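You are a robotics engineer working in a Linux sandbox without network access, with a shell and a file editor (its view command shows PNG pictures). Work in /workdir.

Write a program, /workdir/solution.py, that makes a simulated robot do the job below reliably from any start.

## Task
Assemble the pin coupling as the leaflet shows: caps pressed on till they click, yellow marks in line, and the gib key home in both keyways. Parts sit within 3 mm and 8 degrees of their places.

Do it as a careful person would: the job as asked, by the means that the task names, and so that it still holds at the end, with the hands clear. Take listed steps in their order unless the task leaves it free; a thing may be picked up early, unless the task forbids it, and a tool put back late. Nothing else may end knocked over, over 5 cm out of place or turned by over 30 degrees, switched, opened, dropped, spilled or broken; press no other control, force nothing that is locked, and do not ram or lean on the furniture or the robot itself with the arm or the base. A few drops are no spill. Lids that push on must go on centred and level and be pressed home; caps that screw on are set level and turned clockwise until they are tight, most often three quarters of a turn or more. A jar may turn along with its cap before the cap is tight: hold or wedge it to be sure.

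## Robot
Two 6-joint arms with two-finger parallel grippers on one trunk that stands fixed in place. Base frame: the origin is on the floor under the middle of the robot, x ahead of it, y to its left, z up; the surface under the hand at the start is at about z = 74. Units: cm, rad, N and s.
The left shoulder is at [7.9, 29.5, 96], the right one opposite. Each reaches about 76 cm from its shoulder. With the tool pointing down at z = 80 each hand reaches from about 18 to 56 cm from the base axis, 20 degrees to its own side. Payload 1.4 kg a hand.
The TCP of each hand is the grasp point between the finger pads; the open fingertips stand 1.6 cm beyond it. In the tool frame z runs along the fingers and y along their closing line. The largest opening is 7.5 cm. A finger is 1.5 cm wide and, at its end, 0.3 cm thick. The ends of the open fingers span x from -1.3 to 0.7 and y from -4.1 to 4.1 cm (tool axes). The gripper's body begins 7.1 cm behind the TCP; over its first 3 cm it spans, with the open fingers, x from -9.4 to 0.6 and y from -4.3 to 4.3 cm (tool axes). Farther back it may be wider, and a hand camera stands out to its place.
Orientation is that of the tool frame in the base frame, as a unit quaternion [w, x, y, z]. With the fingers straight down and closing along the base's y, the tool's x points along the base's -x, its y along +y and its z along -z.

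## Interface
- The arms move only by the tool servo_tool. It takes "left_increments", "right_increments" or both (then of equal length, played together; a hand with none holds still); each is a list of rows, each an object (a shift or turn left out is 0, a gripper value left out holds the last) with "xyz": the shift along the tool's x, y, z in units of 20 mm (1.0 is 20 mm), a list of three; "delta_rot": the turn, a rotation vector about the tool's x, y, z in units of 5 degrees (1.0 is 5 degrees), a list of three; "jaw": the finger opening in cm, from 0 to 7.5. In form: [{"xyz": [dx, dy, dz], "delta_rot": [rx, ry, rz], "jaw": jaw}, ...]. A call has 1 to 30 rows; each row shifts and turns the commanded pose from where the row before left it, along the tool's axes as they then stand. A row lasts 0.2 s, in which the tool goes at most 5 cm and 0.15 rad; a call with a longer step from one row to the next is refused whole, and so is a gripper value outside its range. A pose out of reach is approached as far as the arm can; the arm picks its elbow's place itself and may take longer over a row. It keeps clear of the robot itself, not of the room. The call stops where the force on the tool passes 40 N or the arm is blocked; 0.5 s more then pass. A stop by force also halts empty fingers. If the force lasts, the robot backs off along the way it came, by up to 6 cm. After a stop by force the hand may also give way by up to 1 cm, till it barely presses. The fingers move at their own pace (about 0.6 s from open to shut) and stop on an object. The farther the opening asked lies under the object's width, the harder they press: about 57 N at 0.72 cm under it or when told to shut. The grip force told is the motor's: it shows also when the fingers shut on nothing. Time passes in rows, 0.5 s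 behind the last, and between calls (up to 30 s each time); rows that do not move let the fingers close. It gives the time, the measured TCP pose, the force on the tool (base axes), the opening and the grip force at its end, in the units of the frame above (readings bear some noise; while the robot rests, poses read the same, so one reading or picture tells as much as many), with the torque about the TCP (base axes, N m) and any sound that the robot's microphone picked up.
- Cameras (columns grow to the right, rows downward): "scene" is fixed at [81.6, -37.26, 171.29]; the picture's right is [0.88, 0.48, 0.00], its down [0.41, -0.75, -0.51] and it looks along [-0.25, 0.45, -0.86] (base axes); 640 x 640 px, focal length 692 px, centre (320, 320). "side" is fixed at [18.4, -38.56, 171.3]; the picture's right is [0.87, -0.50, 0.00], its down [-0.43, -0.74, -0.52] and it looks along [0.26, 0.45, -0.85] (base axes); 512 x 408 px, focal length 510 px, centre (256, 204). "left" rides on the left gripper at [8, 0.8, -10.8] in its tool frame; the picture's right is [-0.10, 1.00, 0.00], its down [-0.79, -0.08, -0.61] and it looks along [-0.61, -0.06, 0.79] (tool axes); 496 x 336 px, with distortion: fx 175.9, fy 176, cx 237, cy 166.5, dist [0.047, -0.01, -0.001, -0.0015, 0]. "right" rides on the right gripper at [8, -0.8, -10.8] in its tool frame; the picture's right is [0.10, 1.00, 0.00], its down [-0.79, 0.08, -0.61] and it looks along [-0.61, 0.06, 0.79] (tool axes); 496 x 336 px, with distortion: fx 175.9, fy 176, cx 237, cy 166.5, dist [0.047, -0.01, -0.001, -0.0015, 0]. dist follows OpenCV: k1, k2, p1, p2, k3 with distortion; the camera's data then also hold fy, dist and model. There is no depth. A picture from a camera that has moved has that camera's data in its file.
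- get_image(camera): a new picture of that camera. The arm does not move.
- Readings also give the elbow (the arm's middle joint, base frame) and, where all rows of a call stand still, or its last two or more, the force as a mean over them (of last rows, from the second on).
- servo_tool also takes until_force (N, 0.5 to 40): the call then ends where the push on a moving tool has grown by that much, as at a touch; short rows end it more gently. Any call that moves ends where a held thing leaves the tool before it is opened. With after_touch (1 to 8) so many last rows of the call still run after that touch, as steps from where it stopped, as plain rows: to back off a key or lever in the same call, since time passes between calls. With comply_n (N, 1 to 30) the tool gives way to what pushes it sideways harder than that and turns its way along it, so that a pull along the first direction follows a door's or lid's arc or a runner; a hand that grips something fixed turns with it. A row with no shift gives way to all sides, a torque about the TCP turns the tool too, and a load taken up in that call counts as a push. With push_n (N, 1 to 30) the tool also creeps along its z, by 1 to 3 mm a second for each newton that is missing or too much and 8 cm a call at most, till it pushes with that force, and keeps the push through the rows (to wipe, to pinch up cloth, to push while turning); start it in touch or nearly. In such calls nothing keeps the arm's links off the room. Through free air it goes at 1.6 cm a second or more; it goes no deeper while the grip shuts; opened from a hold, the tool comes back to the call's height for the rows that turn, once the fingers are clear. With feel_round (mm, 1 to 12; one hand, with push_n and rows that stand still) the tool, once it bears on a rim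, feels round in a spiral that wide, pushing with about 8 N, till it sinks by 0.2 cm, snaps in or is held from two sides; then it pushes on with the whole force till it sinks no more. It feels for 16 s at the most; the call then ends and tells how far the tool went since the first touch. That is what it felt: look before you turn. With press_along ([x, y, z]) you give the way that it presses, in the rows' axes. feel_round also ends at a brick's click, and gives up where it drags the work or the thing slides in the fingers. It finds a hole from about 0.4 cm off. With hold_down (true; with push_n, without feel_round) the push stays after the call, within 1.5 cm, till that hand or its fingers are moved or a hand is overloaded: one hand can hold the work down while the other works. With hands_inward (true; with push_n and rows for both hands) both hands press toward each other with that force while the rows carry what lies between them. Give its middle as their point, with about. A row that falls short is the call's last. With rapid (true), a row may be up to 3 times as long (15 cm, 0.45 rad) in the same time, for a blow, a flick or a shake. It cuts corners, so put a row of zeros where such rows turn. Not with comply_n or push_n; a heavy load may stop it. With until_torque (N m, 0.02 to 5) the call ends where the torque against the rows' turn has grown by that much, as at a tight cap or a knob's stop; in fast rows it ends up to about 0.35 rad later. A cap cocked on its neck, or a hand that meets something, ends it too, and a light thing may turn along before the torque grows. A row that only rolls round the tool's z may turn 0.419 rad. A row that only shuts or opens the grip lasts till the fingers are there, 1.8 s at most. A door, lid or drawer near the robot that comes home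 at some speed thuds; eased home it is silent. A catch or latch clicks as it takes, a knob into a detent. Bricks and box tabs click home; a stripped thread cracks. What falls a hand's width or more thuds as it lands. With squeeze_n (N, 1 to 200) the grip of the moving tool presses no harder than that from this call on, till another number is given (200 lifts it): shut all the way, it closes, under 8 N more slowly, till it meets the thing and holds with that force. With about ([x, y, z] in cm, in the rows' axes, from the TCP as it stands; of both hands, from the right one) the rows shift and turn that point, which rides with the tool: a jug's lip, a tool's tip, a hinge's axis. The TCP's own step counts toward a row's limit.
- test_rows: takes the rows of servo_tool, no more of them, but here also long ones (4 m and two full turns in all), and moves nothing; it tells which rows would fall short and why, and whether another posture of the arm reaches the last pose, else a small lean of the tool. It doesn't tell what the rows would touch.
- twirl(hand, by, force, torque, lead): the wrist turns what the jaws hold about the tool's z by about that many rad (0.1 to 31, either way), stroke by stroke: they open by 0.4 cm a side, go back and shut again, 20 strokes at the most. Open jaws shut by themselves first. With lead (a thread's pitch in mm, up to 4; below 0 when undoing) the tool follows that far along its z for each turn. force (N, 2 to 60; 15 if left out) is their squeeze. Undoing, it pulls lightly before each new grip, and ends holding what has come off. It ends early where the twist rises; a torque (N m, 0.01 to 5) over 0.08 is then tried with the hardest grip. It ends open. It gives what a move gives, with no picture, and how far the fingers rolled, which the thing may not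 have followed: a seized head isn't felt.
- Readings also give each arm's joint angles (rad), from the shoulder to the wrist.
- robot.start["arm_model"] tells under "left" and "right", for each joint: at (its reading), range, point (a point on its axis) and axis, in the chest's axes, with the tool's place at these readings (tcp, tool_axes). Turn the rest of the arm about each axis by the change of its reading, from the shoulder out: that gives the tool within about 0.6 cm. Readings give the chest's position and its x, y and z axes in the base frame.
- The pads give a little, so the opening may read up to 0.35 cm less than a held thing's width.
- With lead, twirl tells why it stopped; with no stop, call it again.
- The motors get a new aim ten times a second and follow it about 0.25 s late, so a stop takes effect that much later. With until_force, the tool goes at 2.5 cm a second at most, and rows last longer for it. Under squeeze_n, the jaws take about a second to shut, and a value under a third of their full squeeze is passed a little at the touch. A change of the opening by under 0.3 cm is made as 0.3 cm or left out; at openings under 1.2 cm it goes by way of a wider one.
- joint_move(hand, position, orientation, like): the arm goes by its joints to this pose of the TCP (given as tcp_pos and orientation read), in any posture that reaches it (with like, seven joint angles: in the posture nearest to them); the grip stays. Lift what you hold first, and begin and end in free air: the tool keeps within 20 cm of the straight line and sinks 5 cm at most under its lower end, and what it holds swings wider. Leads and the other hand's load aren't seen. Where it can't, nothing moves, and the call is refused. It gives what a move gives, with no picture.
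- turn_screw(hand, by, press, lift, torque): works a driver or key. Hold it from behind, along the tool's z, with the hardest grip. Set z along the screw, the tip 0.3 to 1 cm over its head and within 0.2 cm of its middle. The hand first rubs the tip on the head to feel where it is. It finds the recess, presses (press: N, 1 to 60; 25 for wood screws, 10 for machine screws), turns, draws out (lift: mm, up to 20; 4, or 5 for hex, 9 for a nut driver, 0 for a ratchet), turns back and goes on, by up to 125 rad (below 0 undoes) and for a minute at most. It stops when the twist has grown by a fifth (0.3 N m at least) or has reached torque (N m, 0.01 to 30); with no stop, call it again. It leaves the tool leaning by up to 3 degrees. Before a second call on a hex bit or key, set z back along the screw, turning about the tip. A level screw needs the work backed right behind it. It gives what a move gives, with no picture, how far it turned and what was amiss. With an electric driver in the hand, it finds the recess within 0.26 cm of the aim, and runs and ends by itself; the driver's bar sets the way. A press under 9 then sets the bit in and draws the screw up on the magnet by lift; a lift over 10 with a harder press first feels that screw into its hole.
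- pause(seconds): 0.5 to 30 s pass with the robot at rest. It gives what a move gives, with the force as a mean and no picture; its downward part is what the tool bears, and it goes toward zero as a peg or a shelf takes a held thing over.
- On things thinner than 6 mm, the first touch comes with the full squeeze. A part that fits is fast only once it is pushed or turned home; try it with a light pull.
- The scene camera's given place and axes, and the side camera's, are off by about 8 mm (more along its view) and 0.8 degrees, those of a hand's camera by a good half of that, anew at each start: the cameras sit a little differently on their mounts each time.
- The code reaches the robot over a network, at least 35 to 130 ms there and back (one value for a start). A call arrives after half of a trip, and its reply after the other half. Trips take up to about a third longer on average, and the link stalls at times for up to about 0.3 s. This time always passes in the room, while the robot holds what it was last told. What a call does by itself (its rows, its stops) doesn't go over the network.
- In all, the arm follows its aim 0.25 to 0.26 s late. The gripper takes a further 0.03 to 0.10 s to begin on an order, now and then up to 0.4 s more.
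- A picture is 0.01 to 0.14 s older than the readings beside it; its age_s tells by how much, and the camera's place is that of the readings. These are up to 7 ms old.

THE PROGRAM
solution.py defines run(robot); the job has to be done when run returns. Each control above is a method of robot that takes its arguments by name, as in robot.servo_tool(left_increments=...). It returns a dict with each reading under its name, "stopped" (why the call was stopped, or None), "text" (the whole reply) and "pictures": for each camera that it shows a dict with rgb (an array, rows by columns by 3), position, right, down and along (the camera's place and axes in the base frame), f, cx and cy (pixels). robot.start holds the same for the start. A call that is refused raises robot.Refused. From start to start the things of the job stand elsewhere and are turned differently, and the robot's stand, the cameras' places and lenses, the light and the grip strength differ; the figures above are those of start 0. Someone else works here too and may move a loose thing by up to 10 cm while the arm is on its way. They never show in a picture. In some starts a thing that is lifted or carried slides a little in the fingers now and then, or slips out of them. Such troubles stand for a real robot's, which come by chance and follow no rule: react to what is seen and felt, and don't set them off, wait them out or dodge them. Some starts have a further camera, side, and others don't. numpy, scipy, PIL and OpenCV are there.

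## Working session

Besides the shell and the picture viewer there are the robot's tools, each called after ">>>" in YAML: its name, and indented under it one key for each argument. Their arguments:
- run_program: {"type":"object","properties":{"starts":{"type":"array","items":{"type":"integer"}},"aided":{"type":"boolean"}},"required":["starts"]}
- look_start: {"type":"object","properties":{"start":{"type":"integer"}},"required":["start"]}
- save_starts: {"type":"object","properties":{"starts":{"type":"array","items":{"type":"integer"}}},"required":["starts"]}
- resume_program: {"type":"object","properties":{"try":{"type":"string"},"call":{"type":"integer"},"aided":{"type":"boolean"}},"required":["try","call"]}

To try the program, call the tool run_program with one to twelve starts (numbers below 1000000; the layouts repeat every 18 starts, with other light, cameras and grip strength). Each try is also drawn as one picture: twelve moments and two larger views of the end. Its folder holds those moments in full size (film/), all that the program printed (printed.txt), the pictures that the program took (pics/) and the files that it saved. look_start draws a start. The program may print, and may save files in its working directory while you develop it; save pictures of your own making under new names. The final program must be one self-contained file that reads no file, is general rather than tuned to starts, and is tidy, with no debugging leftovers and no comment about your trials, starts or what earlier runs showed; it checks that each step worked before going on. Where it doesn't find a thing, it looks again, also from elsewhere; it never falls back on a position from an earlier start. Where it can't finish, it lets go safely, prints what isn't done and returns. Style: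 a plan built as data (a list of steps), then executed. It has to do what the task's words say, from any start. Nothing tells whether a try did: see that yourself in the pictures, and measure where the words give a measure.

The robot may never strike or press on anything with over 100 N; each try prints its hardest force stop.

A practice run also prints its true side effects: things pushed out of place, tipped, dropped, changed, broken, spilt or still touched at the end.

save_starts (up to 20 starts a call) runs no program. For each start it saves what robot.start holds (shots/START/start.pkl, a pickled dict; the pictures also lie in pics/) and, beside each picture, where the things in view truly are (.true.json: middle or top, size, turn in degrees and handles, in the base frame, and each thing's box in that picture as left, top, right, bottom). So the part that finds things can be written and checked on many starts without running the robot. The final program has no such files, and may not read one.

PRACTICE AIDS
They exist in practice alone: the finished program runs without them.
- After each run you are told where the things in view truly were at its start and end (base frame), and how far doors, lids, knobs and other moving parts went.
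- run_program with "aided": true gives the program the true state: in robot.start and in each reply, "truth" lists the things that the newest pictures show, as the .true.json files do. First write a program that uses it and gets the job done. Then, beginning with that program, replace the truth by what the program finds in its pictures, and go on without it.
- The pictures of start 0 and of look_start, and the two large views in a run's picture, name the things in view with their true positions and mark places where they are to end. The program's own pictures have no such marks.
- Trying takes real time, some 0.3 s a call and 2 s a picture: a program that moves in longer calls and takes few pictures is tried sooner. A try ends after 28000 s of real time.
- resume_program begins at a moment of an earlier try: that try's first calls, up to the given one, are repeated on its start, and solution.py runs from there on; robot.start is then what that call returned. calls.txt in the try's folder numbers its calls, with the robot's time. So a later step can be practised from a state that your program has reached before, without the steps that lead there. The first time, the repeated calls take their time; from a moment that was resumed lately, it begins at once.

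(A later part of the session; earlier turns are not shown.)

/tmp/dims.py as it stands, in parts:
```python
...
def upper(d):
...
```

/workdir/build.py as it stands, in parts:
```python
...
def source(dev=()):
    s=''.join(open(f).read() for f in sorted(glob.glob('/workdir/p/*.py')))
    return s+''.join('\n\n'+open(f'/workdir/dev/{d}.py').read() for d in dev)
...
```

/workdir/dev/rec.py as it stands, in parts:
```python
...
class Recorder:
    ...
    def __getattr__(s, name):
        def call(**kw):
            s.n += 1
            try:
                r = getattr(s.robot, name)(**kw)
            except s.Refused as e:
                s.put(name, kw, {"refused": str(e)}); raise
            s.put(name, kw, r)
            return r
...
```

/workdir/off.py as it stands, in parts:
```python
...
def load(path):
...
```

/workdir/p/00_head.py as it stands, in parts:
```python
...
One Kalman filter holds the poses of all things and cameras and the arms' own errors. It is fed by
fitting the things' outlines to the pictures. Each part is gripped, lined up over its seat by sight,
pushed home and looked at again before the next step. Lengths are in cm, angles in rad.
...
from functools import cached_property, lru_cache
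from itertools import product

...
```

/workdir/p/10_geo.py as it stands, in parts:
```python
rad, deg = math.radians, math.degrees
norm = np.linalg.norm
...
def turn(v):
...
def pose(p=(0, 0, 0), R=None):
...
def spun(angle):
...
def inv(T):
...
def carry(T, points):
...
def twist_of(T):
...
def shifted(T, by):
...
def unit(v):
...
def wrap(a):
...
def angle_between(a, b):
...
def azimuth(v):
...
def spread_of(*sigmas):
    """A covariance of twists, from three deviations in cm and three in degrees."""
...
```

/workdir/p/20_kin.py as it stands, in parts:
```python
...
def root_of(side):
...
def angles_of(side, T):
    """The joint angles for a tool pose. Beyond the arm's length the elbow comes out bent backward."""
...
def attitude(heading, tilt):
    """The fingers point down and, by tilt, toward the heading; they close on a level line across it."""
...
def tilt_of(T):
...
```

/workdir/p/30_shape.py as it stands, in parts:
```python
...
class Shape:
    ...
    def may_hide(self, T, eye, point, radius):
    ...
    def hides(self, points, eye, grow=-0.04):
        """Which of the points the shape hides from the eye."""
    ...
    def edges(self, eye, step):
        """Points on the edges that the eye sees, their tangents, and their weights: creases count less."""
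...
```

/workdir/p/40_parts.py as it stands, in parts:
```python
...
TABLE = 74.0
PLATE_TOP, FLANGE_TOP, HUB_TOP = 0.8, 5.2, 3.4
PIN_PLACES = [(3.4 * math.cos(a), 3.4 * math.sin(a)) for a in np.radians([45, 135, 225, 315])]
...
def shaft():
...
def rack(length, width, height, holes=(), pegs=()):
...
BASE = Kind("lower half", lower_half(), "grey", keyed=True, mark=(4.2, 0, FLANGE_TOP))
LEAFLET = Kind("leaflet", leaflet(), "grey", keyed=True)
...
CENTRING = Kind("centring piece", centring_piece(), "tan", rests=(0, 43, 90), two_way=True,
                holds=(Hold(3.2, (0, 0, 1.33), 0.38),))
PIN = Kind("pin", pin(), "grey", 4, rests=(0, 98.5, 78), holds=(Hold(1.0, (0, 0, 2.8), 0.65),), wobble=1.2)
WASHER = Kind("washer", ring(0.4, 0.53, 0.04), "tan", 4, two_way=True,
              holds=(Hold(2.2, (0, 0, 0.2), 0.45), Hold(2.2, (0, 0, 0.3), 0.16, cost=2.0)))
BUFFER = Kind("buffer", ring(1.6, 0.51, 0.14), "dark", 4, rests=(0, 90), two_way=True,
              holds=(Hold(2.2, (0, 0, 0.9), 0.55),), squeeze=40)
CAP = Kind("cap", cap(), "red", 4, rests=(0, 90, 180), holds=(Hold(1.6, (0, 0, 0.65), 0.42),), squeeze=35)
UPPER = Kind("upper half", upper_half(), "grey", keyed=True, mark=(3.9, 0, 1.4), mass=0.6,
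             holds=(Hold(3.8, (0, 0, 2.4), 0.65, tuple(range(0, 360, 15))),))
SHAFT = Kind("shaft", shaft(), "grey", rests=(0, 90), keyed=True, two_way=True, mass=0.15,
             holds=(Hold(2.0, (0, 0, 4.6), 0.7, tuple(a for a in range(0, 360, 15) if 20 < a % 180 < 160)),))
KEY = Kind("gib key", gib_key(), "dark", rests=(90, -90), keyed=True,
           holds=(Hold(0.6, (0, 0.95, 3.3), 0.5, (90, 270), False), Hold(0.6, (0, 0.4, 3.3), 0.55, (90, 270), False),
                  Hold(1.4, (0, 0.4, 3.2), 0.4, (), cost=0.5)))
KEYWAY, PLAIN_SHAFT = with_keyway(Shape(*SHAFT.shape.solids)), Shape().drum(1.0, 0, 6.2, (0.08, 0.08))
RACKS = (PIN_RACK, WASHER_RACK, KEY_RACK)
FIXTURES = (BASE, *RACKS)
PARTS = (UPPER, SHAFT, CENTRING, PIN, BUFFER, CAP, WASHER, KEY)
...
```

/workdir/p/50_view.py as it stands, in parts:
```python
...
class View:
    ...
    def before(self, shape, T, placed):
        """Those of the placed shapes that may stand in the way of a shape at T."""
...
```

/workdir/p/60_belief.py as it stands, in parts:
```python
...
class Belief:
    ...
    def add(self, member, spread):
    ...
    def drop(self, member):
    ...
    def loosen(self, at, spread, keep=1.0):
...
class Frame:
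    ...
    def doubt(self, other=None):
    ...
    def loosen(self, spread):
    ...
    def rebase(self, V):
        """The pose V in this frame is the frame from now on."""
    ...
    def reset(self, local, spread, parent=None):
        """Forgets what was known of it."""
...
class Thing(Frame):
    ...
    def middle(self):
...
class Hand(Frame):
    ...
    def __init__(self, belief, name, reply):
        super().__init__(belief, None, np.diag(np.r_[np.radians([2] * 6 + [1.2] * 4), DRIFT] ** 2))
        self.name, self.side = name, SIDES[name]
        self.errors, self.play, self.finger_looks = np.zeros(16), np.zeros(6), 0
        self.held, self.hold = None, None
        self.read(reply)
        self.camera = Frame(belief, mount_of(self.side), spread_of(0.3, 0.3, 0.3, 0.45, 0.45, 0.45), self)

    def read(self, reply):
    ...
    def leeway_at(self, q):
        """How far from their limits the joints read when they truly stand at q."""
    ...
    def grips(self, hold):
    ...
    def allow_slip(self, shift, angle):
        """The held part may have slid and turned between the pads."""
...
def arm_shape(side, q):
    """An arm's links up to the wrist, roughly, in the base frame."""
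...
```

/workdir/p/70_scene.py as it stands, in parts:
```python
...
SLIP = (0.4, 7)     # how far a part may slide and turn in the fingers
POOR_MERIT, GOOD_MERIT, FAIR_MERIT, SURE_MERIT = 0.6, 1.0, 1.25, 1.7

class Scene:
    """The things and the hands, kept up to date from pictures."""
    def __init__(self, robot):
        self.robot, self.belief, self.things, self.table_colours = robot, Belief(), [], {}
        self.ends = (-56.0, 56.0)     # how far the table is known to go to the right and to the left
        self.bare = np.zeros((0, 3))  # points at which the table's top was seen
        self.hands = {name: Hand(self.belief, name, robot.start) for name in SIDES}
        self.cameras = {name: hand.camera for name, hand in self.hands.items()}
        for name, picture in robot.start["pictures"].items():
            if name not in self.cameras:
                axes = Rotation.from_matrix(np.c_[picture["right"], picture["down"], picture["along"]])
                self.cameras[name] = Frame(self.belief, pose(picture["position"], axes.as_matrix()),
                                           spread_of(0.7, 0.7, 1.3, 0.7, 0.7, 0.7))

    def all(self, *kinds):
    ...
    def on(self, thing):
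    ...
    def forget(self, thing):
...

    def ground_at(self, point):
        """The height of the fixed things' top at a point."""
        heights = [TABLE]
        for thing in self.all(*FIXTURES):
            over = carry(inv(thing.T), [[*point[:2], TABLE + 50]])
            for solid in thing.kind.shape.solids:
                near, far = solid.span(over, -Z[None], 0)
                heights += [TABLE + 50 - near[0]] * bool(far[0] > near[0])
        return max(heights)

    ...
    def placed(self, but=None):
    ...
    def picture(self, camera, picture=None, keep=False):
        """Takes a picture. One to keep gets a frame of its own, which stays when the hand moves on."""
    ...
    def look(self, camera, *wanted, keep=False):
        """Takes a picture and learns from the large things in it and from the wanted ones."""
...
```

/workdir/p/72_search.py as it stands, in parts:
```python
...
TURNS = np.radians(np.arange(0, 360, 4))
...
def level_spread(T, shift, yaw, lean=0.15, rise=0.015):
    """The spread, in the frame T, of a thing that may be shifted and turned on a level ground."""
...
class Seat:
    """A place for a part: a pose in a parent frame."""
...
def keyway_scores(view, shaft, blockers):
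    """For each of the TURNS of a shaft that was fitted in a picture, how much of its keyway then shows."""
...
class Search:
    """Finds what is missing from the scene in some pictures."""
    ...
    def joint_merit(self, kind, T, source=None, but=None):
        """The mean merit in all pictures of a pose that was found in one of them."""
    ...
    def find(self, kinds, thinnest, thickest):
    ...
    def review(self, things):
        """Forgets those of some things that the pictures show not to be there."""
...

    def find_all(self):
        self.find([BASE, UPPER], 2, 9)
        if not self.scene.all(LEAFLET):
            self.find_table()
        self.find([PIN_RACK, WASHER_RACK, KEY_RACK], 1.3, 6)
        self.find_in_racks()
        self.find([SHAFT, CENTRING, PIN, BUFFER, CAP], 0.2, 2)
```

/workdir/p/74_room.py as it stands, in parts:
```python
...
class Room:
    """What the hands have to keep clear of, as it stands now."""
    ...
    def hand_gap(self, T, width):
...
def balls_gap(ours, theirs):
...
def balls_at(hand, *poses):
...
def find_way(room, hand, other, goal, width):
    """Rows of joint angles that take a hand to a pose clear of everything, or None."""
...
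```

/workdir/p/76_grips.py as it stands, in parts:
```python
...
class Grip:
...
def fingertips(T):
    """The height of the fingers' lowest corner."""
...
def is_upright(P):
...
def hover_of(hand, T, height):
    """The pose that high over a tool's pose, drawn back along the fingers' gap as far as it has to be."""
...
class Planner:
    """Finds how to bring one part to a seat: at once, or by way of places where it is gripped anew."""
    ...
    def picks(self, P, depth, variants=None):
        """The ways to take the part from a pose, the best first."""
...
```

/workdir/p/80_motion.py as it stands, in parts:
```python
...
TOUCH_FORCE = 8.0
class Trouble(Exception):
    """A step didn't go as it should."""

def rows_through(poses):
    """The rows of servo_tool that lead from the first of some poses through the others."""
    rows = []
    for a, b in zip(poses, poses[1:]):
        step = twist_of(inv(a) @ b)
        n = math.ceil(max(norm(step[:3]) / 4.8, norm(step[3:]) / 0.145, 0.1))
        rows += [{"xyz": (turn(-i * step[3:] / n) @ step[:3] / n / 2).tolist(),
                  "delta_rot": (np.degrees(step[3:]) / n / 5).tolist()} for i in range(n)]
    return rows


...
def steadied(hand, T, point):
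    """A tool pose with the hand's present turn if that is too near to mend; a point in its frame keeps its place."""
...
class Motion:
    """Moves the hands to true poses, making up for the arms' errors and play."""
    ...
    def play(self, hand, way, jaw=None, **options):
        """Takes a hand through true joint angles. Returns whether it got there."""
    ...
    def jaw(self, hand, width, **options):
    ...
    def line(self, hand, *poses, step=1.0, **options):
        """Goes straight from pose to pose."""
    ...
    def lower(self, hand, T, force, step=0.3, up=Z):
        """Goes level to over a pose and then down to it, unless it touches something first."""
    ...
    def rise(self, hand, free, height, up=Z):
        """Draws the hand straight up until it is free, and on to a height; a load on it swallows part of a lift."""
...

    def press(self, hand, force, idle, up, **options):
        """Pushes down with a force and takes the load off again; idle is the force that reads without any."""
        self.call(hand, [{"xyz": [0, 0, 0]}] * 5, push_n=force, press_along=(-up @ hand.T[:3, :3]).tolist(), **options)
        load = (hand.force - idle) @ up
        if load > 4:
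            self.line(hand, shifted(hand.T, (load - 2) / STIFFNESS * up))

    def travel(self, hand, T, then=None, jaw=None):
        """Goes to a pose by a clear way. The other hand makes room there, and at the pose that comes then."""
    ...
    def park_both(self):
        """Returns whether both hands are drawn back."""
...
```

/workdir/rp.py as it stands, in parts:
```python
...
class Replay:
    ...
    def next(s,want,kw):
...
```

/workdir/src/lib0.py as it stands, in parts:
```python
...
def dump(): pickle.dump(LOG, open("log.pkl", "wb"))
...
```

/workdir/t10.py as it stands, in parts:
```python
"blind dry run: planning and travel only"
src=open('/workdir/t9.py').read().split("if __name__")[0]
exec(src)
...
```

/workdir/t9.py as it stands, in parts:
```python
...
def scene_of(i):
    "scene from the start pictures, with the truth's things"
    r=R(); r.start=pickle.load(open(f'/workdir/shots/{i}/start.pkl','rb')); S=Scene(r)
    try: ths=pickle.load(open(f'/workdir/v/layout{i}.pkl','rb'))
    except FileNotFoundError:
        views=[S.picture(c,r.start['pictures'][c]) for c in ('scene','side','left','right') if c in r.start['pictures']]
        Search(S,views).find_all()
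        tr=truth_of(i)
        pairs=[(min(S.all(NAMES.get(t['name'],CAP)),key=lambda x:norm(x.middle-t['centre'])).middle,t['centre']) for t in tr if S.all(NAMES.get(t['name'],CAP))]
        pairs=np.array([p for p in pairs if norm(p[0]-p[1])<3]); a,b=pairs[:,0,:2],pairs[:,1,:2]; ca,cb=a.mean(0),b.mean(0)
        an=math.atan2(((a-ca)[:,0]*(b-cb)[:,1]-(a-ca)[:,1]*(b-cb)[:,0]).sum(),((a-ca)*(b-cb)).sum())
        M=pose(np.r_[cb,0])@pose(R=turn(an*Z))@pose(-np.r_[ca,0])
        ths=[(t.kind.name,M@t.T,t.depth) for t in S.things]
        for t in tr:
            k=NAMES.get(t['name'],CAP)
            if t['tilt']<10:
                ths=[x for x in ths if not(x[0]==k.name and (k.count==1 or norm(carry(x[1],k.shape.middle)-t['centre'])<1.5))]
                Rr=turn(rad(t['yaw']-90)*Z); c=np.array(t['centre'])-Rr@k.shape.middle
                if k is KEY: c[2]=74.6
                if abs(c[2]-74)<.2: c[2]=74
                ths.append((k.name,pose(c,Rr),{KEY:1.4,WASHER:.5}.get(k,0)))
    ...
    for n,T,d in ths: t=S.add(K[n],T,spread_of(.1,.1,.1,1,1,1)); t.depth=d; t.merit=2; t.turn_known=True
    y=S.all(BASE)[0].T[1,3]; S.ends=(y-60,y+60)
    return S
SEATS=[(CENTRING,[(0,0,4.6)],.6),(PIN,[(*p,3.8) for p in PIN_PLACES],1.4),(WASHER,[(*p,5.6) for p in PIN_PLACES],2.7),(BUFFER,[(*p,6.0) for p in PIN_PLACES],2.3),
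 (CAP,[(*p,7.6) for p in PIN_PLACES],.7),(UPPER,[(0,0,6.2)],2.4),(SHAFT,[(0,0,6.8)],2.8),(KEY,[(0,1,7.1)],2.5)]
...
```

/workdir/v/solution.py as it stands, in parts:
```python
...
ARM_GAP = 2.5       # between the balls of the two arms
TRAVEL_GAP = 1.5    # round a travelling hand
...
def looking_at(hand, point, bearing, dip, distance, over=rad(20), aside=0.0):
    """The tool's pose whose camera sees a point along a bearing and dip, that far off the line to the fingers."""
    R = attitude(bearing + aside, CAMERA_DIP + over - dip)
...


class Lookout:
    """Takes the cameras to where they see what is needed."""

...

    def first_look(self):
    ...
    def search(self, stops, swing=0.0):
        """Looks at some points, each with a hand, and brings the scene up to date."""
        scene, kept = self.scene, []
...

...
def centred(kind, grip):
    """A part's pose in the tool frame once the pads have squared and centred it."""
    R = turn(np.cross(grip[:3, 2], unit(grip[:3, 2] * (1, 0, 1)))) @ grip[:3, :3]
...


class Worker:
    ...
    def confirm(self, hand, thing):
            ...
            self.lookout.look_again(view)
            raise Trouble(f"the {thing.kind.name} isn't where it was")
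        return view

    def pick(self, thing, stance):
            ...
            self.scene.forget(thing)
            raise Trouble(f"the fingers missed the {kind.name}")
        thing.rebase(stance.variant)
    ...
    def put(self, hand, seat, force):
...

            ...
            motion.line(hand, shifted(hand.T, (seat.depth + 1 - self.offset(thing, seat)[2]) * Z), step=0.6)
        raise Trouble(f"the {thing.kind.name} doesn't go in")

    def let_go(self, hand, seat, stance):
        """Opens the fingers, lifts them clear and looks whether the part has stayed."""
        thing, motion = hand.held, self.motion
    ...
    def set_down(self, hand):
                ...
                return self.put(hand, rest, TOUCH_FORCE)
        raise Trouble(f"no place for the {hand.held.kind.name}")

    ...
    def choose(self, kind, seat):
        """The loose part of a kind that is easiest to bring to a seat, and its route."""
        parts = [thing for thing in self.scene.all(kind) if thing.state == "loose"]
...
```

```bash
cd /workdir && cat > p/84_lookout.py <<'E'


# ---------------------------------------------------------------- looking round

SURVEY = ((0, 0), (-10, 20), (10, 18), (8, 40), (-8, 40))     # from the lower half, to each hand's own side
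WIDE = ((50, 27), (42, 30), (60, 25), (35, 34), (70, 24))     # a camera's dip in degrees and its distance
CLOSE = ((50, 16), (40, 18), (60, 17), (45, 21), (32, 24))
CAMERA_DIP = rad(52.4)     # of a hand's camera with the fingers straight down
SURE_RATE = 0.45


def way_of(bearing, dip):
    return np.array([math.cos(bearing) * math.cos(dip), math.sin(bearing) * math.cos(dip), -math.sin(dip)])


def looking_at(hand, point, bearing, dip, distance, over, aside):
    """The tool's pose whose camera sees a point along a bearing and dip, that far off the line to the fingers."""
    R = attitude(bearing + aside, CAMERA_DIP + over - dip)
    return pose(point - distance * way_of(bearing, dip) - R @ hand.camera.local[:3, 3], R)


def viewpoint(room, hand, point, bearing, ways):
    """A free pose from which a hand's camera sees a point along a bearing, or None."""
    for aside, (dip, distance) in product(np.radians([0, 30, -30]), ways):
        T = looking_at(hand, point, bearing, rad(dip), distance, rad(20), aside)
        if hand.leeway_at(angles_of(hand.side, T)) > 0.08 and fingertips(T) > SAFE_HEIGHT and room.hand_gap(T, 7.5) > 2:
            return T
    return None


class Lookout:
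    """Takes the cameras to where they see what is needed."""

    def __init__(self, scene, motion):
        self.scene, self.motion = scene, motion
        self.fixed = [name for name in scene.cameras if name not in scene.hands]

    def first_look(self):
        pictures = self.scene.robot.start["pictures"]
        views = [self.scene.picture(name, pictures[name]) for name in self.fixed + list(self.scene.hands) if name in pictures]
        Search(self.scene, views).find([BASE, UPPER], 2, 9)

    def go(self, hand, T):
        """Takes an empty hand to a viewpoint. Returns whether it got there."""
        if T is None or hand.held:
            return False
        try:
            self.motion.travel(hand, T, jaw=7.5)
        except Trouble:
            return False
        return True

    def search(self, stops, swing=0.0):
        """Looks at some points, each with a hand, and brings the scene up to date."""
        scene, kept = self.scene, []
        scene.lost.clear()
        try:
            for hand, point in stops:
                if self.go(hand, viewpoint(Room(scene), hand, point, azimuth(point - root_of(hand.side)) + swing, WIDE)):
                    kept.append(scene.look(hand.name, *scene.near(point, 15), keep=True))
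            self.motion.park_both()
            Search(scene, [scene.look(name, *scene.things) for name in self.fixed] + kept).find_all()
        finally:
            for view in kept:
                scene.belief.drop(view.frame)

    def survey(self, swing=0.0):
        x, y = self.scene.all(BASE)[0].T[:2, 3] if self.scene.all(BASE) else (50, 0)
        self.search([(hand, np.array([x + dx, y + dy * hand.side, TABLE + 2]))
                     for hand in self.scene.hands.values() for dx, dy in SURVEY], swing)

    def seek_lost(self):
        if self.scene.lost:
            self.search(list(product(self.scene.hands.values(), self.scene.lost)))

    def confirm(self, hand, thing, doubt=0.0):
        """Looks at a part that a hand has come to, and at what stands round it; all may be off by some doubt."""
        scene = self.scene
        near = [other for other in scene.near(thing.middle, 9) if other.state == "loose"]
        for other in near + scene.racks_under(thing):
            if not other.parent:
                other.loosen(level_spread(other.T, doubt, 4 * doubt, 0, 0.1 * doubt))
        view = scene.look(hand.name, thing, *near)
        if thing not in view.seen or (view.seen[thing].rate < SURE_RATE and Search(scene, [view]).worth(thing)[0] < GOOD_MERIT):
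            scene.lose(thing)
            raise Trouble(f"the {thing.kind.name} isn't where it was")
        return view

    def circle(self, point):
        """Brings a camera close to a point again and again, from sides as new as can be. Yields its hand."""
        room, taken = Room(self.scene), []
        places = [(hand, bearing, viewpoint(room, hand, point, bearing, CLOSE))
                  for hand in self.scene.hands.values() for bearing in np.radians(np.arange(0, 360, 30))]
        places = [place for place in places if place[2] is not None]

        def worth(place):
            hand, bearing, T = place
            return min([1.8] + [abs(wrap(bearing - other)) for other in taken]) - 0.01 * norm((T - hand.T)[:3, 3])

        while places:
            places.sort(key=worth)
            hand, bearing, T = places.pop()
            if self.go(hand, T):
                taken.append(bearing)
                yield hand

    def find_keyway(self, shaft):
        """Looks at a standing shaft from several sides until its keyway shows clearly."""
        scores = np.zeros(len(TURNS))
        for hand in islice(self.circle(carry(shaft.T, (0, 0, 5.5))), 5):
            view = self.confirm(hand, shaft, 0.5)
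            scores += keyway_scores(view, shaft, self.scene.blockers(view, SHAFT.shape, shaft.T, shaft))
            if scores.max() > scores[abs(wrap(TURNS - TURNS[scores.argmax()])) > rad(25)].max() + 6:
                break
        off = wrap(TURNS[scores.argmax()] - azimuth(shaft.T[:3, 0]))
        if not shaft.turn_known or abs(off) > rad(12):
            shaft.rebase(spun(off))
            shaft.loosen(spread_of(0, 0, 0, 0, 0, 5))
        shaft.turn_known = True

    def watch(self, hand, tool, then):
        """Brings the other hand's camera to where it sees the held part from another side, with the tool at a pose."""
        other, room, part = self.motion.other(hand), Room(self.scene), hand.held
        P, balls = tool @ part.local, balls_at(hand, hand.T, tool, then)
        point = carry(P, part.kind.shape.middle)
        ray = unit(point - (tool @ hand.camera.local)[:3, 3])
        blockers = [(hand.shape, tool), (arm_shape(hand.side, angles_of(hand.side, tool)), pose())] + self.scene.placed(part)

        def worth(eye):
            points = carry(P, part.kind.shape.edges(carry(inv(P), eye), 0.25)[0])
            seen = np.ones(len(points), bool)
            for shape, T in blockers:
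                if shape.may_hide(T, eye, point, part.kind.shape.radius):
                    seen &= ~shape.hides(carry(inv(T), points), carry(inv(T), eye), shape.slack)
            return seen.mean() * (1.05 - (unit(point - eye) @ ray) ** 2)

        ways = [(worth(point - 22 * way_of(bearing, dip)), bearing, dip)
                for bearing in np.radians(np.arange(0, 360, 15)) for dip in np.radians([20, 32, 45, 60])]
        options = sorted([(score / distance, bearing, dip, distance) for score, bearing, dip in ways
                          for distance in (17, 20, 24, 29, 35)], reverse=True)
        eye, (right, down, along) = other.camera.T[:3, 3], carry(inv(other.camera.T), point)
        blockers.append((other.shape, other.T))
        present = (abs(right) < along and -0.7 * along < down < 0.2 * along) * worth(eye) / norm(point - eye)
        for score, bearing, dip, distance in options:
            if 0.7 * score <= present:
                return
            for over, aside in np.radians([(12, 35), (12, -35), (24, 0), (24, 25), (24, -25), (0, 42), (0, -42)]):
                T = looking_at(other, point, bearing, dip, distance, over, aside)
                if (other.leeway_at(angles_of(other.side, T)) > 0.08 and balls_gap(balls_at(other, T), balls) > ARM_GAP + 1
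                        and fingertips(T) > SAFE_HEIGHT - 1 and room.hand_gap(T, other.width) > TRAVEL_GAP):
                    way = find_way(room, other, hand, T, other.width)
                    if way:
                        self.motion.play(other, way)
                        return
                    break
E
cat > p/88_work.py <<'E'


# ---------------------------------------------------------------- taking parts and putting them in

LINED_UP = 0.1        # how far beside its seat a part may stand before it is pushed in
HOME = 0.25           # and how far from its place when it is in
PRESS_FORCE = 12.0
TRIES = 12


def centred(hold, grip):
    """A part's pose in the tool frame once the pads have squared and centred it."""
    R = turn(np.cross(grip[:3, 2], unit(grip[:3, 2] * (1, 0, 1)))) @ grip[:3, :3]
    if hold in KEY.holds:
        face = R[:, abs(R[1]).argmax()]
        R = turn(np.cross(face, np.sign(face[1]) * Y)) @ R
    return pose(carry(grip, hold.pinch) * (1, 0, 1) - R @ hold.pinch, R)


def offset(thing, seat):
    """Where a part's foot stands in a seat's frame."""
    return carry(inv(seat.T), thing.T[:3, 3])


def turn_in(thing, seat):
    return azimuth((inv(seat.T) @ thing.T)[:3, 0])


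def has_caught(thing, seat):
    return is_upright(thing.T) and offset(thing, seat)[2] < seat.bite and norm(offset(thing, seat)[:2]) < 0.4


def is_aligned(thing, seat):
    return has_caught(thing, seat) and not (thing.kind.keyed and abs(turn_in(thing, seat)) > rad(6))


class Worker:
    def __init__(self, robot):
        self.scene = Scene(robot)
        self.motion = Motion(robot, self.scene)
        self.lookout = Lookout(self.scene, self.motion)

    # ---- taking

    def reach_for(self, thing, stance):
        """Brings the open fingers round a part, looking at it on the way."""
        hand, motion = stance.hand, self.motion

        def tool(height=0.0):
            return steadied(hand, shifted(stance.tool(thing.T), height * Z), Z)

        motion.travel(hand, hover_of(hand, tool(), stance.lift), tool(), max(stance.opening, stance.grip.hold.width + 2))
        self.lookout.confirm(hand, thing, 0.6)
        motion.line(hand, hover_of(hand, tool(), stance.lift - 0.6), jaw=stance.opening)
        self.lookout.confirm(hand, thing)
        for height in (0.3, 0.0, 0.0, 0.0):
            motion.lower(hand, tool(height), TOUCH_FORCE + 6, step=0.5)
            self.scene.look(hand.name, thing)
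            if norm((hand.T - tool())[:3, 3]) < 0.15:
                break
        if not thing.depth and 0 < fingertips(tool()) - carry(thing.T, thing.kind.shape.corners)[:, 2].min() < 0.2:
            motion.lower(hand, tool(-0.8), TOUCH_FORCE - 2, step=0.15)
        return norm((hand.T - tool())[:3, 3]) < 0.6

    def grasp(self, thing, stance):
        hand, hold, kind = stance.hand, stance.grip.hold, thing.kind
        if self.reach_for(thing, stance):
            hand.idle = hand.force
            self.motion.jaw(hand, 0, squeeze_n=kind.squeeze)
        if not hand.grips(hold):
            self.motion.jaw(hand, stance.opening)
            self.motion.rise(hand, 1.0, stance.lift)
            self.scene.lose(thing)
            raise Trouble(f"the fingers missed the {kind.name}")
        thing.rebase(stance.variant)
        spin = 0.5 + deg(math.sqrt(thing.doubt(hand)[5, 5])) * (kind is not KEY)
        thing.reset(centred(hold, inv(hand.T) @ thing.T), spread_of(0.02, 0.02, 0.02, 0.3, 0.3, spin), hand)
        hand.held, hand.hold, thing.state = thing, hold, "held"
        hand.allow_slip(0.08, 1.5)

    # ---- putting in

    def observe(self, hand, seat, thing):
        """Looks at a part and its seat with the hand's own camera and, at a seat with a rim, with the other's."""
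        if hand.held:
            hand.allow_slip(0.015, 0.3)
        stack = [seat.parent] + self.scene.on(seat.parent) * (seat.parent.kind is PIN) if seat.parent else []
        return [self.scene.look(watcher.name, *stack, thing) for watcher in [hand] + [self.motion.other(hand)] * bool(seat.rims)]

    def line_up(self, hand, seat, tool, rim):
        """Comes down to just over a rim, looking after each step."""
        for height in (1.0, 0.55, 0.5, 0.45)[norm(offset(hand.held, seat)[:2]) < 0.4:]:
            self.motion.line(hand, tool(rim + height), until_force=TOUCH_FORCE + 6)
            self.observe(hand, seat, hand.held)
            if height < 1 and norm(offset(hand.held, seat)[:2]) < LINED_UP:
                break

    def push(self, hand, seat, force, **options):
        self.motion.press(hand, force, seat.T[:3, 2], **options)
        hand.allow_slip(0.05, 1)
        self.observe(hand, seat, hand.held)

    def insert(self, hand, seat, tool, feel):
        """Lowers the held part into a seat, feeling round on a rim if asked to. Returns whether it has caught."""
        thing = hand.held
        for rim in seat.rims:
            self.line_up(hand, seat, tool, rim)
        hand.idle = hand.force
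        for force in (TOUCH_FORCE, TOUCH_FORCE + 5):
            self.motion.lower(hand, tool(-1.0), force, up=seat.over(1)[:3, 3] - seat.T[:3, 3])
            hand.allow_slip(0.05, 1)
            self.observe(hand, seat, thing)
            if (thing.T - seat.T)[2, 3] < min(seat.rims, default=0.1) + 0.15:
                break
        if feel and seat.rims and not has_caught(thing, seat):
            self.push(hand, seat, PRESS_FORCE, feel_round=3)
        return has_caught(thing, seat) or not seat.rims

    def press_home(self, hand, seat):
        clicks, force = self.motion.clicks, max(seat.force, PRESS_FORCE)
        for more in (0, 5) if seat.force or (seat.rims and offset(hand.held, seat)[2] > HOME / 2) else ():
            self.push(hand, seat, force + more)
            if self.motion.clicks > clicks if seat.clicks else offset(hand.held, seat)[2] < HOME / 2:
                break

    def put(self, hand, seat):
        """Takes the held part to a seat and leaves it there."""
        thing, motion, pushes = hand.held, self.motion, 0

        def tool(height):
            return steadied(hand, seat.over(height) @ stance.variant @ inv(thing.local), thing.local[:3, 3])

        for _ in range(5):
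            stances = (Planner(self.scene, thing, daring).put(hand, Grip(hand.hold, thing.local), seat) for daring in (0, 0.1, 0.2))
            stance = next(filter(None, stances), None)
            if not stance:
                raise Trouble(f"no room to put the {thing.kind.name} in as it is held")
            motion.travel(hand, hover_of(hand, tool(0), stance.lift), tool(0))
            if seat.rims:
                self.lookout.watch(hand, tool(min(seat.rims)), tool(0))
            self.observe(hand, seat, thing)
            if norm(twist_of(inv(stance.grip.local) @ thing.local) * (1, 1, 1, 3, 3, 0)) > 0.5:
                continue
            if self.insert(hand, seat, tool, feel=pushes > 0):
                self.press_home(hand, seat)
                return self.let_go(hand, seat, stance)
            pushes += 1
            height = offset(thing, seat)[2]
            motion.rise(hand, seat.depth + 0.4 - height, max(stance.lift - height, 1.0))
        raise Trouble(f"the {thing.kind.name} doesn't go in")

    def let_go(self, hand, seat, stance):
        """Opens the fingers, lifts them clear and looks whether the part has stayed."""
        thing = hand.held
        place = replace(seat, local=seat.local @ spun(turn_in(thing, seat)))
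        hand.held, thing.state = None, "loose"
        self.settle(thing, place, 0.0)
        if seat.parent and seat.parent.kind is PIN:
            seat.parent.loosen(spread_of(0.01, 0.01, 0, PIN.wobble, PIN.wobble, 0))
        self.motion.jaw(hand, stance.opening)
        self.motion.rise(hand, 1.0, stance.lift)
        closer = ([self.scene.look(viewer.name, thing)] for viewer in self.lookout.circle(thing.middle))
        merit = 0.0
        for views in chained([self.observe(hand, seat, thing)], islice(closer, 2)):
            merit = self.judge(Search(self.scene, views), thing, place)
            if merit > CLEAR_MERIT:
                break
        if merit < DOUBTFUL_MERIT:
            self.scene.lose(thing)
            raise Trouble(f"the {thing.kind.name} hasn't stayed in its place")
        if thing.kind is SHAFT and is_upright(thing.T):
            self.lookout.find_keyway(thing)

    def settle(self, thing, place, height):
        """Takes a part to be at rest at a height over a place."""
        spread = level_spread(place.T, 0.03 if place.rims else 0.3, 2, thing.kind.wobble, 0.12)
        thing.reset(place.local @ pose(height * Z), spread, place.parent)
        thing.depth = max(place.depth - height, 0.0)

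    def judge(self, search, thing, place):
        """How well some pictures bear out a part in its place, or else higher up or turned; it is taken to be there."""
        merit = search.worth(thing)[0]
        others = [(height, 0) for height in np.arange(0.4, place.depth + 0.1, 0.2) if merit < SURE_MERIT]
        others += [(0, quarter * math.pi / 2) for quarter in (1, 2, 3) if thing.kind.mark]
        rival, height, angle = max([(0, 0, 0)] + [(search.joint_merit(thing.kind, place.over(height) @ spun(angle), but=thing), height, angle)
                                                  for height, angle in others])
        if rival > max(merit + 0.15, CLEAR_MERIT):
            self.settle(thing, replace(place, local=place.local @ spun(angle)), height)
            return rival
        return merit

    def set_down(self, hand):
        """Stands or lays the held part where there is room for it."""
        planner, grip = Planner(self.scene, hand.held), Grip(hand.hold, hand.held.local)
        for places in (planner.stands, planner.beds):
            for place in places():
                if planner.put(hand, grip, place):
                    return self.put(hand, place)
        raise Trouble(f"no place for the {hand.held.kind.name}")

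    # ---- whole steps

    def choose(self, kind, seat):
        """The loose part of a kind that is easiest to bring to a seat, and its route."""
        parts = [thing for thing in self.scene.all(kind) if thing.state == "loose"]
        parts.sort(key=lambda thing: (thing.merit < FAIR_MERIT, not is_upright(thing.T), norm(thing.middle - seat.T[:3, 3])))
        for daring, thing in product((0, 0.1), parts):
            if not thing.turn_known and is_upright(thing.T):
                self.lookout.find_keyway(thing)
            route = Planner(self.scene, thing, daring).route(seat)
            if route.pick:
                return thing, route
        return None, None

    def bring(self, thing, route):
        stance = route.pick
        self.grasp(thing, stance)
        self.motion.rise(stance.hand, thing.depth + 0.4, thing.depth + 2, thing.T[:3, 2] if thing.depth else Z)
        self.scene.look(stance.hand.name, thing)
        self.put(stance.hand, route.seat)

    def press_again(self, thing, seat):
        """Grips a part that has caught in its seat anew and presses it on."""
        stances = Planner(self.scene, thing, 0.1).picks(thing.T, 0.0)
        fits = (stance for stance in stances if Planner(self.scene, thing, 0.1).put(stance.hand, stance.grip, seat))
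        stance = next(fits, None)
        if not stance:
            raise Trouble(f"no room to press the {thing.kind.name} on")
        stance.lift = max(stance.lift, thing.depth + 1.2)
        self.grasp(thing, stance)
        self.press_home(stance.hand, replace(seat, force=max(seat.force, PRESS_FORCE)))
        self.let_go(stance.hand, seat, replace(stance, lift=max(stance.lift, seat.depth + 1.2)))

    def free_hands(self):
        for hand in self.scene.hands.values():
            if hand.held:
                self.set_down(hand)

    def fit_part(self, kind, seat):
        """Brings a part of a kind home in a seat and returns it."""
        clicks, presses, swings = self.motion.clicks, 0, [0.0, 0.5, -0.5]
        for _ in range(TRIES):
            try:
                self.free_hands()
                self.lookout.seek_lost()
                thing = next((thing for thing in self.scene.all(kind) if is_aligned(thing, seat)), None)
                if thing:
                    if norm(offset(thing, seat)) < HOME and (not seat.clicks or self.motion.clicks > clicks or presses > 1):
                        thing.state = "seated"
                        return thing
                    presses += 1
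                    self.press_again(thing, seat)
                    continue
                thing, route = self.choose(kind, seat)
                if thing:
                    self.bring(thing, route)
                elif swings:
                    self.lookout.survey(swings.pop(0))
                else:
                    raise GiveUp(f"no {kind.name} can be found or reached")
            except Trouble as trouble:
                print(trouble)
        raise GiveUp(f"the {kind.name} could not be put in")

    def stand_down(self):
        """Lets go of what is held, over the table if there is no better place, and draws both hands back."""
        for action in (self.free_hands, self.free_hands, self.lay_down, self.motion.park_both):
            try:
                action()
            except Trouble as trouble:
                print(trouble)

    def lay_down(self):
        for hand in self.scene.hands.values():
            if hand.held:
                self.motion.lower(hand, shifted(hand.T, (TABLE - fingertips(hand.T)) * Z), TOUCH_FORCE, step=0.5)
                self.scene.forget(hand.held)
                hand.held = None
                self.motion.jaw(hand, hand.width + 1.5)
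                self.motion.rise(hand, 4.0, 6.0)
E
cat > p/90_plan.py <<'E'


# ---------------------------------------------------------------- the plan

@dataclass
class Step:
    name: str
    kind: Kind
    on: str          # the step whose part carries it
    at: tuple        # its place in that part's frame
    rims: tuple      # the rest is as in Seat
    bite: float
    force: float = 0.0
    clicks: bool = False


PINS = list(enumerate(sorted(PIN_PLACES), 1))
PLAN = [
    Step("centring piece", CENTRING, "lower half", (0, 0, FLANGE_TOP - 0.6), (0.6,), 0.35),
    *[Step(f"pin {i}", PIN, "lower half", (*at, FLANGE_TOP - 1.3), (1.3,), 1.0) for i, at in PINS],
    *[Step(f"washer {i}", WASHER, f"pin {i}", (0, 0, 1.8), (2.7,), 1.7) for i, _ in PINS],
    *[Step(f"buffer {i}", BUFFER, f"pin {i}", (0, 0, 2.2), (2.3,), 1.9, 20) for i, _ in PINS],
    *[Step(f"cap {i}", CAP, f"pin {i}", (0, 0, 3.9), (0.6,), 0.45, 25, clicks=True) for i, _ in PINS],
    Step("upper half", UPPER, "lower half", (0, 0, FLANGE_TOP + 1.0), (2.75, 1.5), 1.2),
    Step("shaft", SHAFT, "upper half", (0, 0, 0.6), (2.8,), 2.4),
    Step("gib key", KEY, "upper half", (0, 1.02, HUB_TOP - 2.5), (5.9, 2.5), 2.1, 20),
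]


def find_base(worker):
    worker.lookout.first_look()
    for swing in (0.0, 0.5, -0.5):
        worker.lookout.survey(swing)
        if worker.scene.all(BASE):
            return worker.scene.all(BASE)[0]
    raise GiveUp("the lower half can't be found")


def carry_out(worker, step, done):
    seat = Seat(done[step.on], pose(step.at), step.rims, step.bite, step.force, step.clicks)
    done[step.name] = worker.fit_part(step.kind, seat)


def run(robot):
    worker, done = Worker(robot), {}
    try:
        done["lower half"] = find_base(worker)
        for step in PLAN:
            carry_out(worker, step, done)
    except GiveUp as reason:
        print(reason)
    finally:
        worker.stand_down()
        left = [step.name for step in PLAN if step.name not in done]
        print("Not done: " + ", ".join(left) if left else "The coupling is assembled.")
E
python3 - <<'E'
def sub(path,a,b):
    path='/workdir/p/'+path; s=open(path).read(); assert a in s,(path,a); open(path,'w').write(s.replace(a,b,1))
sub('00_head.py','from itertools import product','from itertools import chain as chained, islice, product')
sub('80_motion.py','''def rows_through''','''class GiveUp(Exception):
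    """A step can't be done."""


def rows_through''')
sub('80_motion.py','''    def press(self, hand, force, idle, up, **options):
        """Pushes down with a force and takes the load off again; idle is the force that reads without any."""''','''    def press(self, hand, force, up, **options):
        """Pushes down with a force and takes the load off again."""''')
sub('80_motion.py','(hand.force - idle)','(hand.force - hand.idle)')
sub('60_belief.py','''        self.read(reply)
        self.camera''','''        self.read(reply)
        self.idle = self.force     # what the force reads while nothing pushes on the hand
        self.camera''')
sub('70_scene.py','POOR_MERIT, GOOD_MERIT, FAIR_MERIT, SURE_MERIT = 0.6, 1.0, 1.25, 1.7','POOR_MERIT, DOUBTFUL_MERIT, GOOD_MERIT, CLEAR_MERIT, FAIR_MERIT, SURE_MERIT = 0.6, 0.75, 1.0, 1.15, 1.25, 1.7')
sub('70_scene.py','''        self.hands = {name''','''        self.lost = []                # and near which parts went missing
        self.hands = {name''')
sub('70_scene.py','''    def ground_at''','''    def racks_under(self, thing):
        return [rack for rack in self.all(*RACKS) if rack.kind.shape.distance(carry(inv(rack.T), [thing.T[:3, 3]]))[0] < 0.5]

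    def lose(self, thing):
        """Forgets a part that isn't where it was, with the rack that it stood in and all that is on that."""
        racks = set(self.racks_under(thing))
        self.lost.append(np.r_[thing.middle[:2], TABLE + 1])
        for other in [other for other in self.things if other is thing or racks & set(self.racks_under(other))]:
            self.forget(other)

    def ground_at''')
sub('72_search.py','''    def find_all(self):
''','''    def find_all(self):
        self.review([thing for thing in self.scene.things if thing.state == "loose" or thing.kind in RACKS])
''')
E
cat > dev/log.py <<'E'
LOG = open("log.txt", "a") if "OFFLINE" not in globals() else sys.stdout
DEV = {}
def log(*a):
    r = DEV["robot"]
    print(f"[{r.n} {r.clock:.0f}s]", *a, file=LOG, flush=True)
def _wrap(cls, name, before=None, after=None):
    f = getattr(cls, name)
    def g(self, *a, **k):
        if before: before(self, *a, **k)
        r = f(self, *a, **k)
        if after: after(self, r, *a, **k)
        return r
    setattr(cls, name, g)
def _sig(t, o): return np.sqrt(np.diag(t.doubt(o)))[:3] * 10
def _st(T): return f"tilt {deg(tilt_of(T)):.0f} head {deg(wrap(azimuth(T[:3, 1]) - math.pi / 2)):.0f}"
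_wrap(Worker, "grasp", before=lambda s, t, st: log("PICK", t.kind.name, t.T[:3, 3], "lying" * (not is_upright(t.T)), st.hand.name, _st(st.tool(t.T)), "open", round(st.opening, 2), "cost", round(st.cost, 1)),
      after=lambda s, r, t, st: log(" picked w", st.hand.width, "F", st.hand.squeeze, "grip err mm/deg", twist_of(inv(st.grip.local) @ t.local) * ([10] * 3 + [57.3] * 3)))
_wrap(Worker, "put", before=lambda s, h, seat: log("PUT", h.held.kind.name, seat.T[:3, 3], seat.rims, seat.parent and seat.parent.kind.name))
_wrap(Worker, "judge", after=lambda s, r, se, t, p: log(" judge", round(r, 2), "at", offset(t, p) * 10))
_wrap(Worker, "insert", after=lambda s, r, h, *a, **k: log(" insert ->", r, k))
_wrap(Worker, "press_again", before=lambda s, t, seat: log("AGAIN", t.kind.name, offset(t, seat) * 10))
_wrap(Lookout, "confirm", after=lambda s, v, h, t, *a: log("  confirm", t.T[:3, 3], "rate", round(v.seen[t].rate, 2), "sur", round(v.seen[t].surprise, 1), "sig", _sig(t, h)))
_wrap(Lookout, "find_keyway", after=lambda s, r, t: log(" KEYWAY", round(deg(azimuth(t.T[:3, 1])), 1), "base", round(deg(azimuth(s.scene.all(BASE)[0].T[:3, 1])), 1)))
def _obs(s, views, h, seat, t):
    o = inv(seat.T) @ t.T
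    log("  obs off", seat.T[:3, :3] @ o[:3, 3] * 10, "lean", round(deg(angle_between(o[:3, 2], Z)), 1), ("yaw %.1f" % deg(azimuth(o[:3, 0]))) * t.kind.keyed, "sig", _sig(t, seat.parent),
        " | ".join(" ".join(f"{x.kind.name[:3]}:{f.rate:.2f}/{f.surprise:.0f}" for x, f in v.seen.items() if x in (t, seat.parent) or x.kind is BASE) for v in views))
_wrap(Worker, "observe", after=_obs)
def _call(s, _, h, rows, **k):
    r = DEV["robot"].last
    extra = [l for l in r["text"].split("\n") if not l.split(":")[0].strip() in r and l.strip() and "joints allow" not in l]
    new = {k: v for k, v in r.items() if k not in DEV["robot"].start and k != "stopped" and "allow" not in k}
    if r["stopped"] or extra or new or "push_n" in k: log("   STOP", k, str(r["stopped"])[:260].replace("the force on the tool changed by as much as was asked; the commanded pose now lies on the row's line, as far along as the tool got", "force"), "F", h.force - h.idle, [e[:200] for e in extra[:4] if e != r["stopped"]], new)
_wrap(Motion, "call", after=_call)
_wrap(Lookout, "watch", after=lambda s, r, h, T, *a: log("  watch from", s.motion.other(h).camera.T[:3, 3] - T[:3, 3], h.name, _st(T)))
def _things(s, r, *a, **k): log("SEARCHED", [(t.kind.name[:6], t.T[:2, 3].round().astype(int).tolist(), round(float(t.merit), 1)) for t in s.scene.things if t.state != "seated"])
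_wrap(Lookout, "search", after=_things)
_wrap(Scene, "forget", before=lambda s, t: log("   forget", t.kind.name, t.T[:3, 3]))
_wrap(Scene, "has_slipped", after=lambda s, r, v, h: r and log("   SLIP", h.held.kind.name, "own" * (v.frame is h.camera)))
_init = Trouble.__init__
Trouble.__init__ = lambda s, *a: (_init(s, *a), log("   TROUBLE", *a))[0]
if "STEPS" in globals(): PLAN = PLAN[:STEPS]
_SHARED = {f"{k.name}{i}": x for k in FIXTURES + PARTS + (LEAFLET,) for i, x in enumerate((k, *k.holds))}
_SHARED.update({c.__name__: c for c in (Worker, Scene, Motion, Lookout, Belief, Frame, Thing, Hand)})
def save_state(worker, done, path):
    p = pickle.Pickler(open(path, "wb")); ids = {id(v): k for k, v in _SHARED.items()}; ids[id(DEV["robot"])] = "robot"
    p.persistent_id = lambda o: ids.get(id(o)); p.dump((worker, done))
def load_state(f):
    p = pickle.Unpickler(f); p.persistent_load = lambda k: DEV["robot"] if k == "robot" else _SHARED[k]
    return p.load()
_carry = carry_out
def carry_out(worker, step, done):
    if step.name in done: return
    log("STEP", step.name)
    if "OFFLINE" not in globals(): save_state(worker, done, f"state_{DEV['robot'].n}_{step.name.replace(' ', '')}.pkl")
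    _carry(worker, step, done)
_run = run
def run(robot):
    DEV["robot"] = robot = Recorder(robot) if "OFFLINE" not in globals() else robot
    try:
        if "STATE" in globals():
            import base64, io, zlib
            worker, done = load_state(io.BytesIO(zlib.decompress(base64.b64decode(STATE))))
            try:
                for step in PLAN: carry_out(worker, step, done)
            finally: worker.stand_down()
        else: _run(robot)
    except Exception as e:
        if type(e).__name__ == "End": raise
        log(traceback.format_exc()); print("EXC", repr(e))
E
sed -i 's/            s.put(name, kw, r)$/            s.put(name, kw, r); s.last = r/' dev/rec.py
cat > dev/goon.py <<'E'
_carry2, _failed = carry_out, []
def carry_out(worker, step, done):
    if step.on not in done or step.kind in _failed: return
    try: _carry2(worker, step, done)
    except Exception as e:
        if type(e).__name__ == "End": raise
        log("FAILED", step.name, traceback.format_exc() if not isinstance(e, GiveUp) else e); _failed.append(step.kind)
        worker.stand_down()
E
python3 - <<'E'
s=open('/workdir/t9.py').read()
s=s.replace("S.ends=(y-60,y+60)","S.ends=(y-60,y+60); S.bare=np.array([(x,v,TABLE) for x in range(27,90) for v in range(-60,60)],float)")
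s=s[:s.index("SEATS=")]+'''SEATS=[(CENTRING,[(0,0,4.6)],.6),(PIN,[(*p,3.9) for p in PIN_PLACES],1.3),(WASHER,[(*p,5.7) for p in PIN_PLACES],2.7),(BUFFER,[(*p,6.1) for p in PIN_PLACES],2.3),
 (CAP,[(*p,7.8) for p in PIN_PLACES],.6),(UPPER,[(0,0,6.2)],2.75),(SHAFT,[(0,0,6.8)],2.8),(KEY,[(0,1.02,7.1)],5.9)]
if __name__=='__main__':
  for i in map(int,sys.argv[1:]):
    S=scene_of(i); base=S.all(BASE)[0]; out=[]; t0=time.time()
    for k,places,depth in SEATS:
        o=[]
        for p in places:
            seat=Seat(base,pose(p),(depth,)); c=[t for t in S.all(k) if t.state=='loose']
            if not c: t=S.add(k,seat.T,spread_of(.1,.1,.1,1,1,1)); t.state='seated'; o.append('-'); continue
            t=c[0]; s=''; t1=time.time()
            for leg in range(4):
                pl=Planner(S,t); r=pl.route(seat)
                if not r.pick: s+=f'NONE{t.T[:2,3].round().tolist()}'+('' if pl.picks(t.T,t.depth) else '!pick'); break
                pick,to=r.pick,r.seat; put=pl.put(pick.hand,pick.grip,to)
                s+=f"{pick.hand.name[0].upper()}{deg(tilt_of(put.tool(to.T))):.0f}/{r.cost:.0f}"+('' if to is seat else '>')
                t.reset(to.T,spread_of(.1,.1,.1,1,1,1)); t.depth=to.depth
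                if to is seat: break
            t.reset(seat.T,spread_of(.1,.1,.1,1,1,1)); t.state='seated'; o.append(s+(f'({time.time()-t1:.0f}s)' if time.time()-t1>4 else ''))
        out.append(k.name[:3]+' '+' '.join(o))
    print(i,round(time.time()-t0),' | '.join(out),flush=True)
'''
open('/workdir/t9.py','w').write(s)
E
(python3 t9.py 0 1 2 3 4 5 6 7 8 > v/o1.txt 2>&1 &) ; python3 t9.py 9 10 11 12 13 14 15 16 17 > v/o2.txt 2>&1; sleep 20; cat v/o1.txt v/o2.txt
```

```text
solution.py:1674: RuntimeWarning: invalid value encountered in scalar subtract
  
0 6 cen L33/1 | pin L25/1 L25/1 L25/1 L15/0 | was L25/1 L25/1 L25/1 L15/1 | buf L46/3 R40/2 L40/2 L33/1 | cap R33/2 L25/1 L25/1 L15/1 | upp R46/3 | sha L25/1 | gib L15/9>R52/4
1 11 cen L25/1 | pin L25/1 L40/2 L25/1 - | was L25/6 L25/6 L25/6 L25/6 | buf R25/1 L52/4 R33/2 R33/1 | cap R25/1 R33/2 L25/1 L40/3 | upp R15/5>L25/1 | sha L40/2 | gib L25/10>R46/3
2 6 cen L25/1 | pin R33/1 R25/1 L25/1 L33/1 | was L25/2 L33/2 R33/2 L25/1 | buf L33/1 R25/1 R25/1 R15/1 | cap R25/1 R25/1 R25/1 R15/1 | upp R15/1 | sha R25/1 | gib R40/4
3 7 cen L46/3 | pin R25/1 R25/1 L40/2 R15/1 | was L46/4 L46/3 R40/3 L33/2 | buf R15/1 R25/1 R25/1 R15/1 | cap R25/1 R25/1 R25/1 R15/1 | upp R25/1 | sha L46/8>R25/1 | gib R40/4
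4 5 cen R25/1 | pin R-56/6 R33/1 R25/1 R25/1 | was R46/4 R40/3 R33/2 R25/2 | buf R15/1 R25/1 R33/1 R33/1 | cap R33/2 R25/1 R40/3 R15/1 | upp R5/2 | sha R58/4 | gib R52/5
5 7 cen R15/0 | pin L33/2 R15/1 R33/1 L25/1 | was L25/1 L25/1 L25/1 L15/1 | buf NONE[78.0, 4.0]!pick NONE[80.0, 2.0]!pick R25/1 R-5/1 | cap R15/1 R25/1 R15/1 R15/1 | upp R15/1 | sha R25/1 | gib R33/3
6 5 cen L33/1 | pin NONE[71.0, 12.0]!pick L46/3 L33/2 L25/1 | was L40/3 L40/2 L40/3 L33/2 | buf R25/1 R33/2 R40/2 R33/1 | cap R33/2 R33/2 R40/2 R33/2 | upp R46/4 | sha L40/2 | gib L40/14>R58/7
7 5 cen L40/2 | pin R40/2 R33/1 L40/2 L33/1 | was L46/4 L46/3 R40/2 L33/2 | buf R25/1 R25/1 R25/1 R15/1 | cap R25/1 R33/2 R25/1 R40/3 | upp R25/1 | sha R33/2 | gib R58/7
8 12 cen L33/1 | pin L33/2 R25/1 R15/0 R5/1 | was R25/2 R25/1 R25/1 R15/1 | buf R15/0 R15/0 R15/1 R15/0 | cap R15/1 R15/1 R25/1 R15/1 | upp R15/1 | sha L15/5>R15/0(5s) | gib R40/2
solution.py:1674: RuntimeWarning: invalid value encountered in scalar subtract
  
9 6 cen L33/2 | pin L40/2 L25/1 L33/1 L25/1 | was L25/1 L25/1 L25/1 L25/1 | buf R25/1 R33/1 L33/2 R33/1 | cap R25/1 R46/3 R40/3 L25/2 | upp R33/2 | sha L25/1 | gib L25/9>R46/3
10 5 cen NONE[61.0, 20.0]!pick | pin L25/1 R25/1 L25/1 L25/1 | was L25/2 L33/2 L33/2 L25/1 | buf L40/2 R25/1 L33/1 R25/1 | cap R46/3 R25/1 R33/2 R25/1 | upp R46/4 | sha L46/3 | gib L40/9>R40/2
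11 9 cen L25/1 | pin R15/0 L33/1 R25/1 L25/1 | was L25/2 L33/2 L33/2 L25/1 | buf R25/1 R15/1 R25/1 R15/1 | cap R15/1 R15/1 R25/1 R15/1 | upp R25/1 | sha R33/6>R15/1(4s) | gib R52/5
12 6 cen L25/1 | pin NONE[77.0, 31.0]!pick L33/1 L25/1 L15/1 | was L25/1 L25/1 L25/1 L25/1 | buf L25/1 R33/2 R33/2 L25/1 | cap L25/1 R33/2 L25/2 L25/1 | upp R40/2 | sha L25/2 | gib L33/10>R46/3
13 5 cen L33/2 | pin L25/1 R25/1 R33/1 L25/1 | was L25/2 L33/2 L33/2 L25/1 | buf R25/1 R25/1 R33/1 R25/1 | cap R25/1 R40/2 R33/2 L25/1 | upp R33/3 | sha L33/1 | gib L25/9>R40/2
14 9 cen L46/3 | pin L33/2 R25/1 R25/1 R25/1 | was L33/3 L40/2 L40/3 L25/1 | buf R25/1 R40/2 R25/1 R25/1 | cap R25/1 R25/1 R25/1 R25/1 | upp R25/2 | sha L40/7>R25/1(4s) | gib R40/4
15 5 cen L25/1 | pin R25/1 L46/3 L25/1 L25/1 | was L25/2 L33/2 L33/2 L25/1 | buf R25/1 R25/1 R33/1 R25/1 | cap R25/1 R25/2 R33/2 L25/1 | upp R25/2 | sha L33/1 | gib L46/10>R40/2
16 6 cen L33/1 | pin L25/1 L25/1 L15/1 L25/1 | was L15/1 L25/1 L25/1 L15/1 | buf NONE[87.0, -8.0]!pick L25/1 R33/1 L15/0 | cap R15/1 R25/1 R25/2 L25/1 | upp R33/1 | sha L25/1 | gib L15/3
17 5 cen R25/1 | pin L46/3 R25/1 L33/1 L25/1 | was L33/3 L40/2 L40/3 L25/1 | buf R25/1 R25/1 R33/1 R25/1 | cap R33/2 R25/1 L40/3 R25/1 | upp R25/1 | sha R-5/3 | gib R46/4
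```

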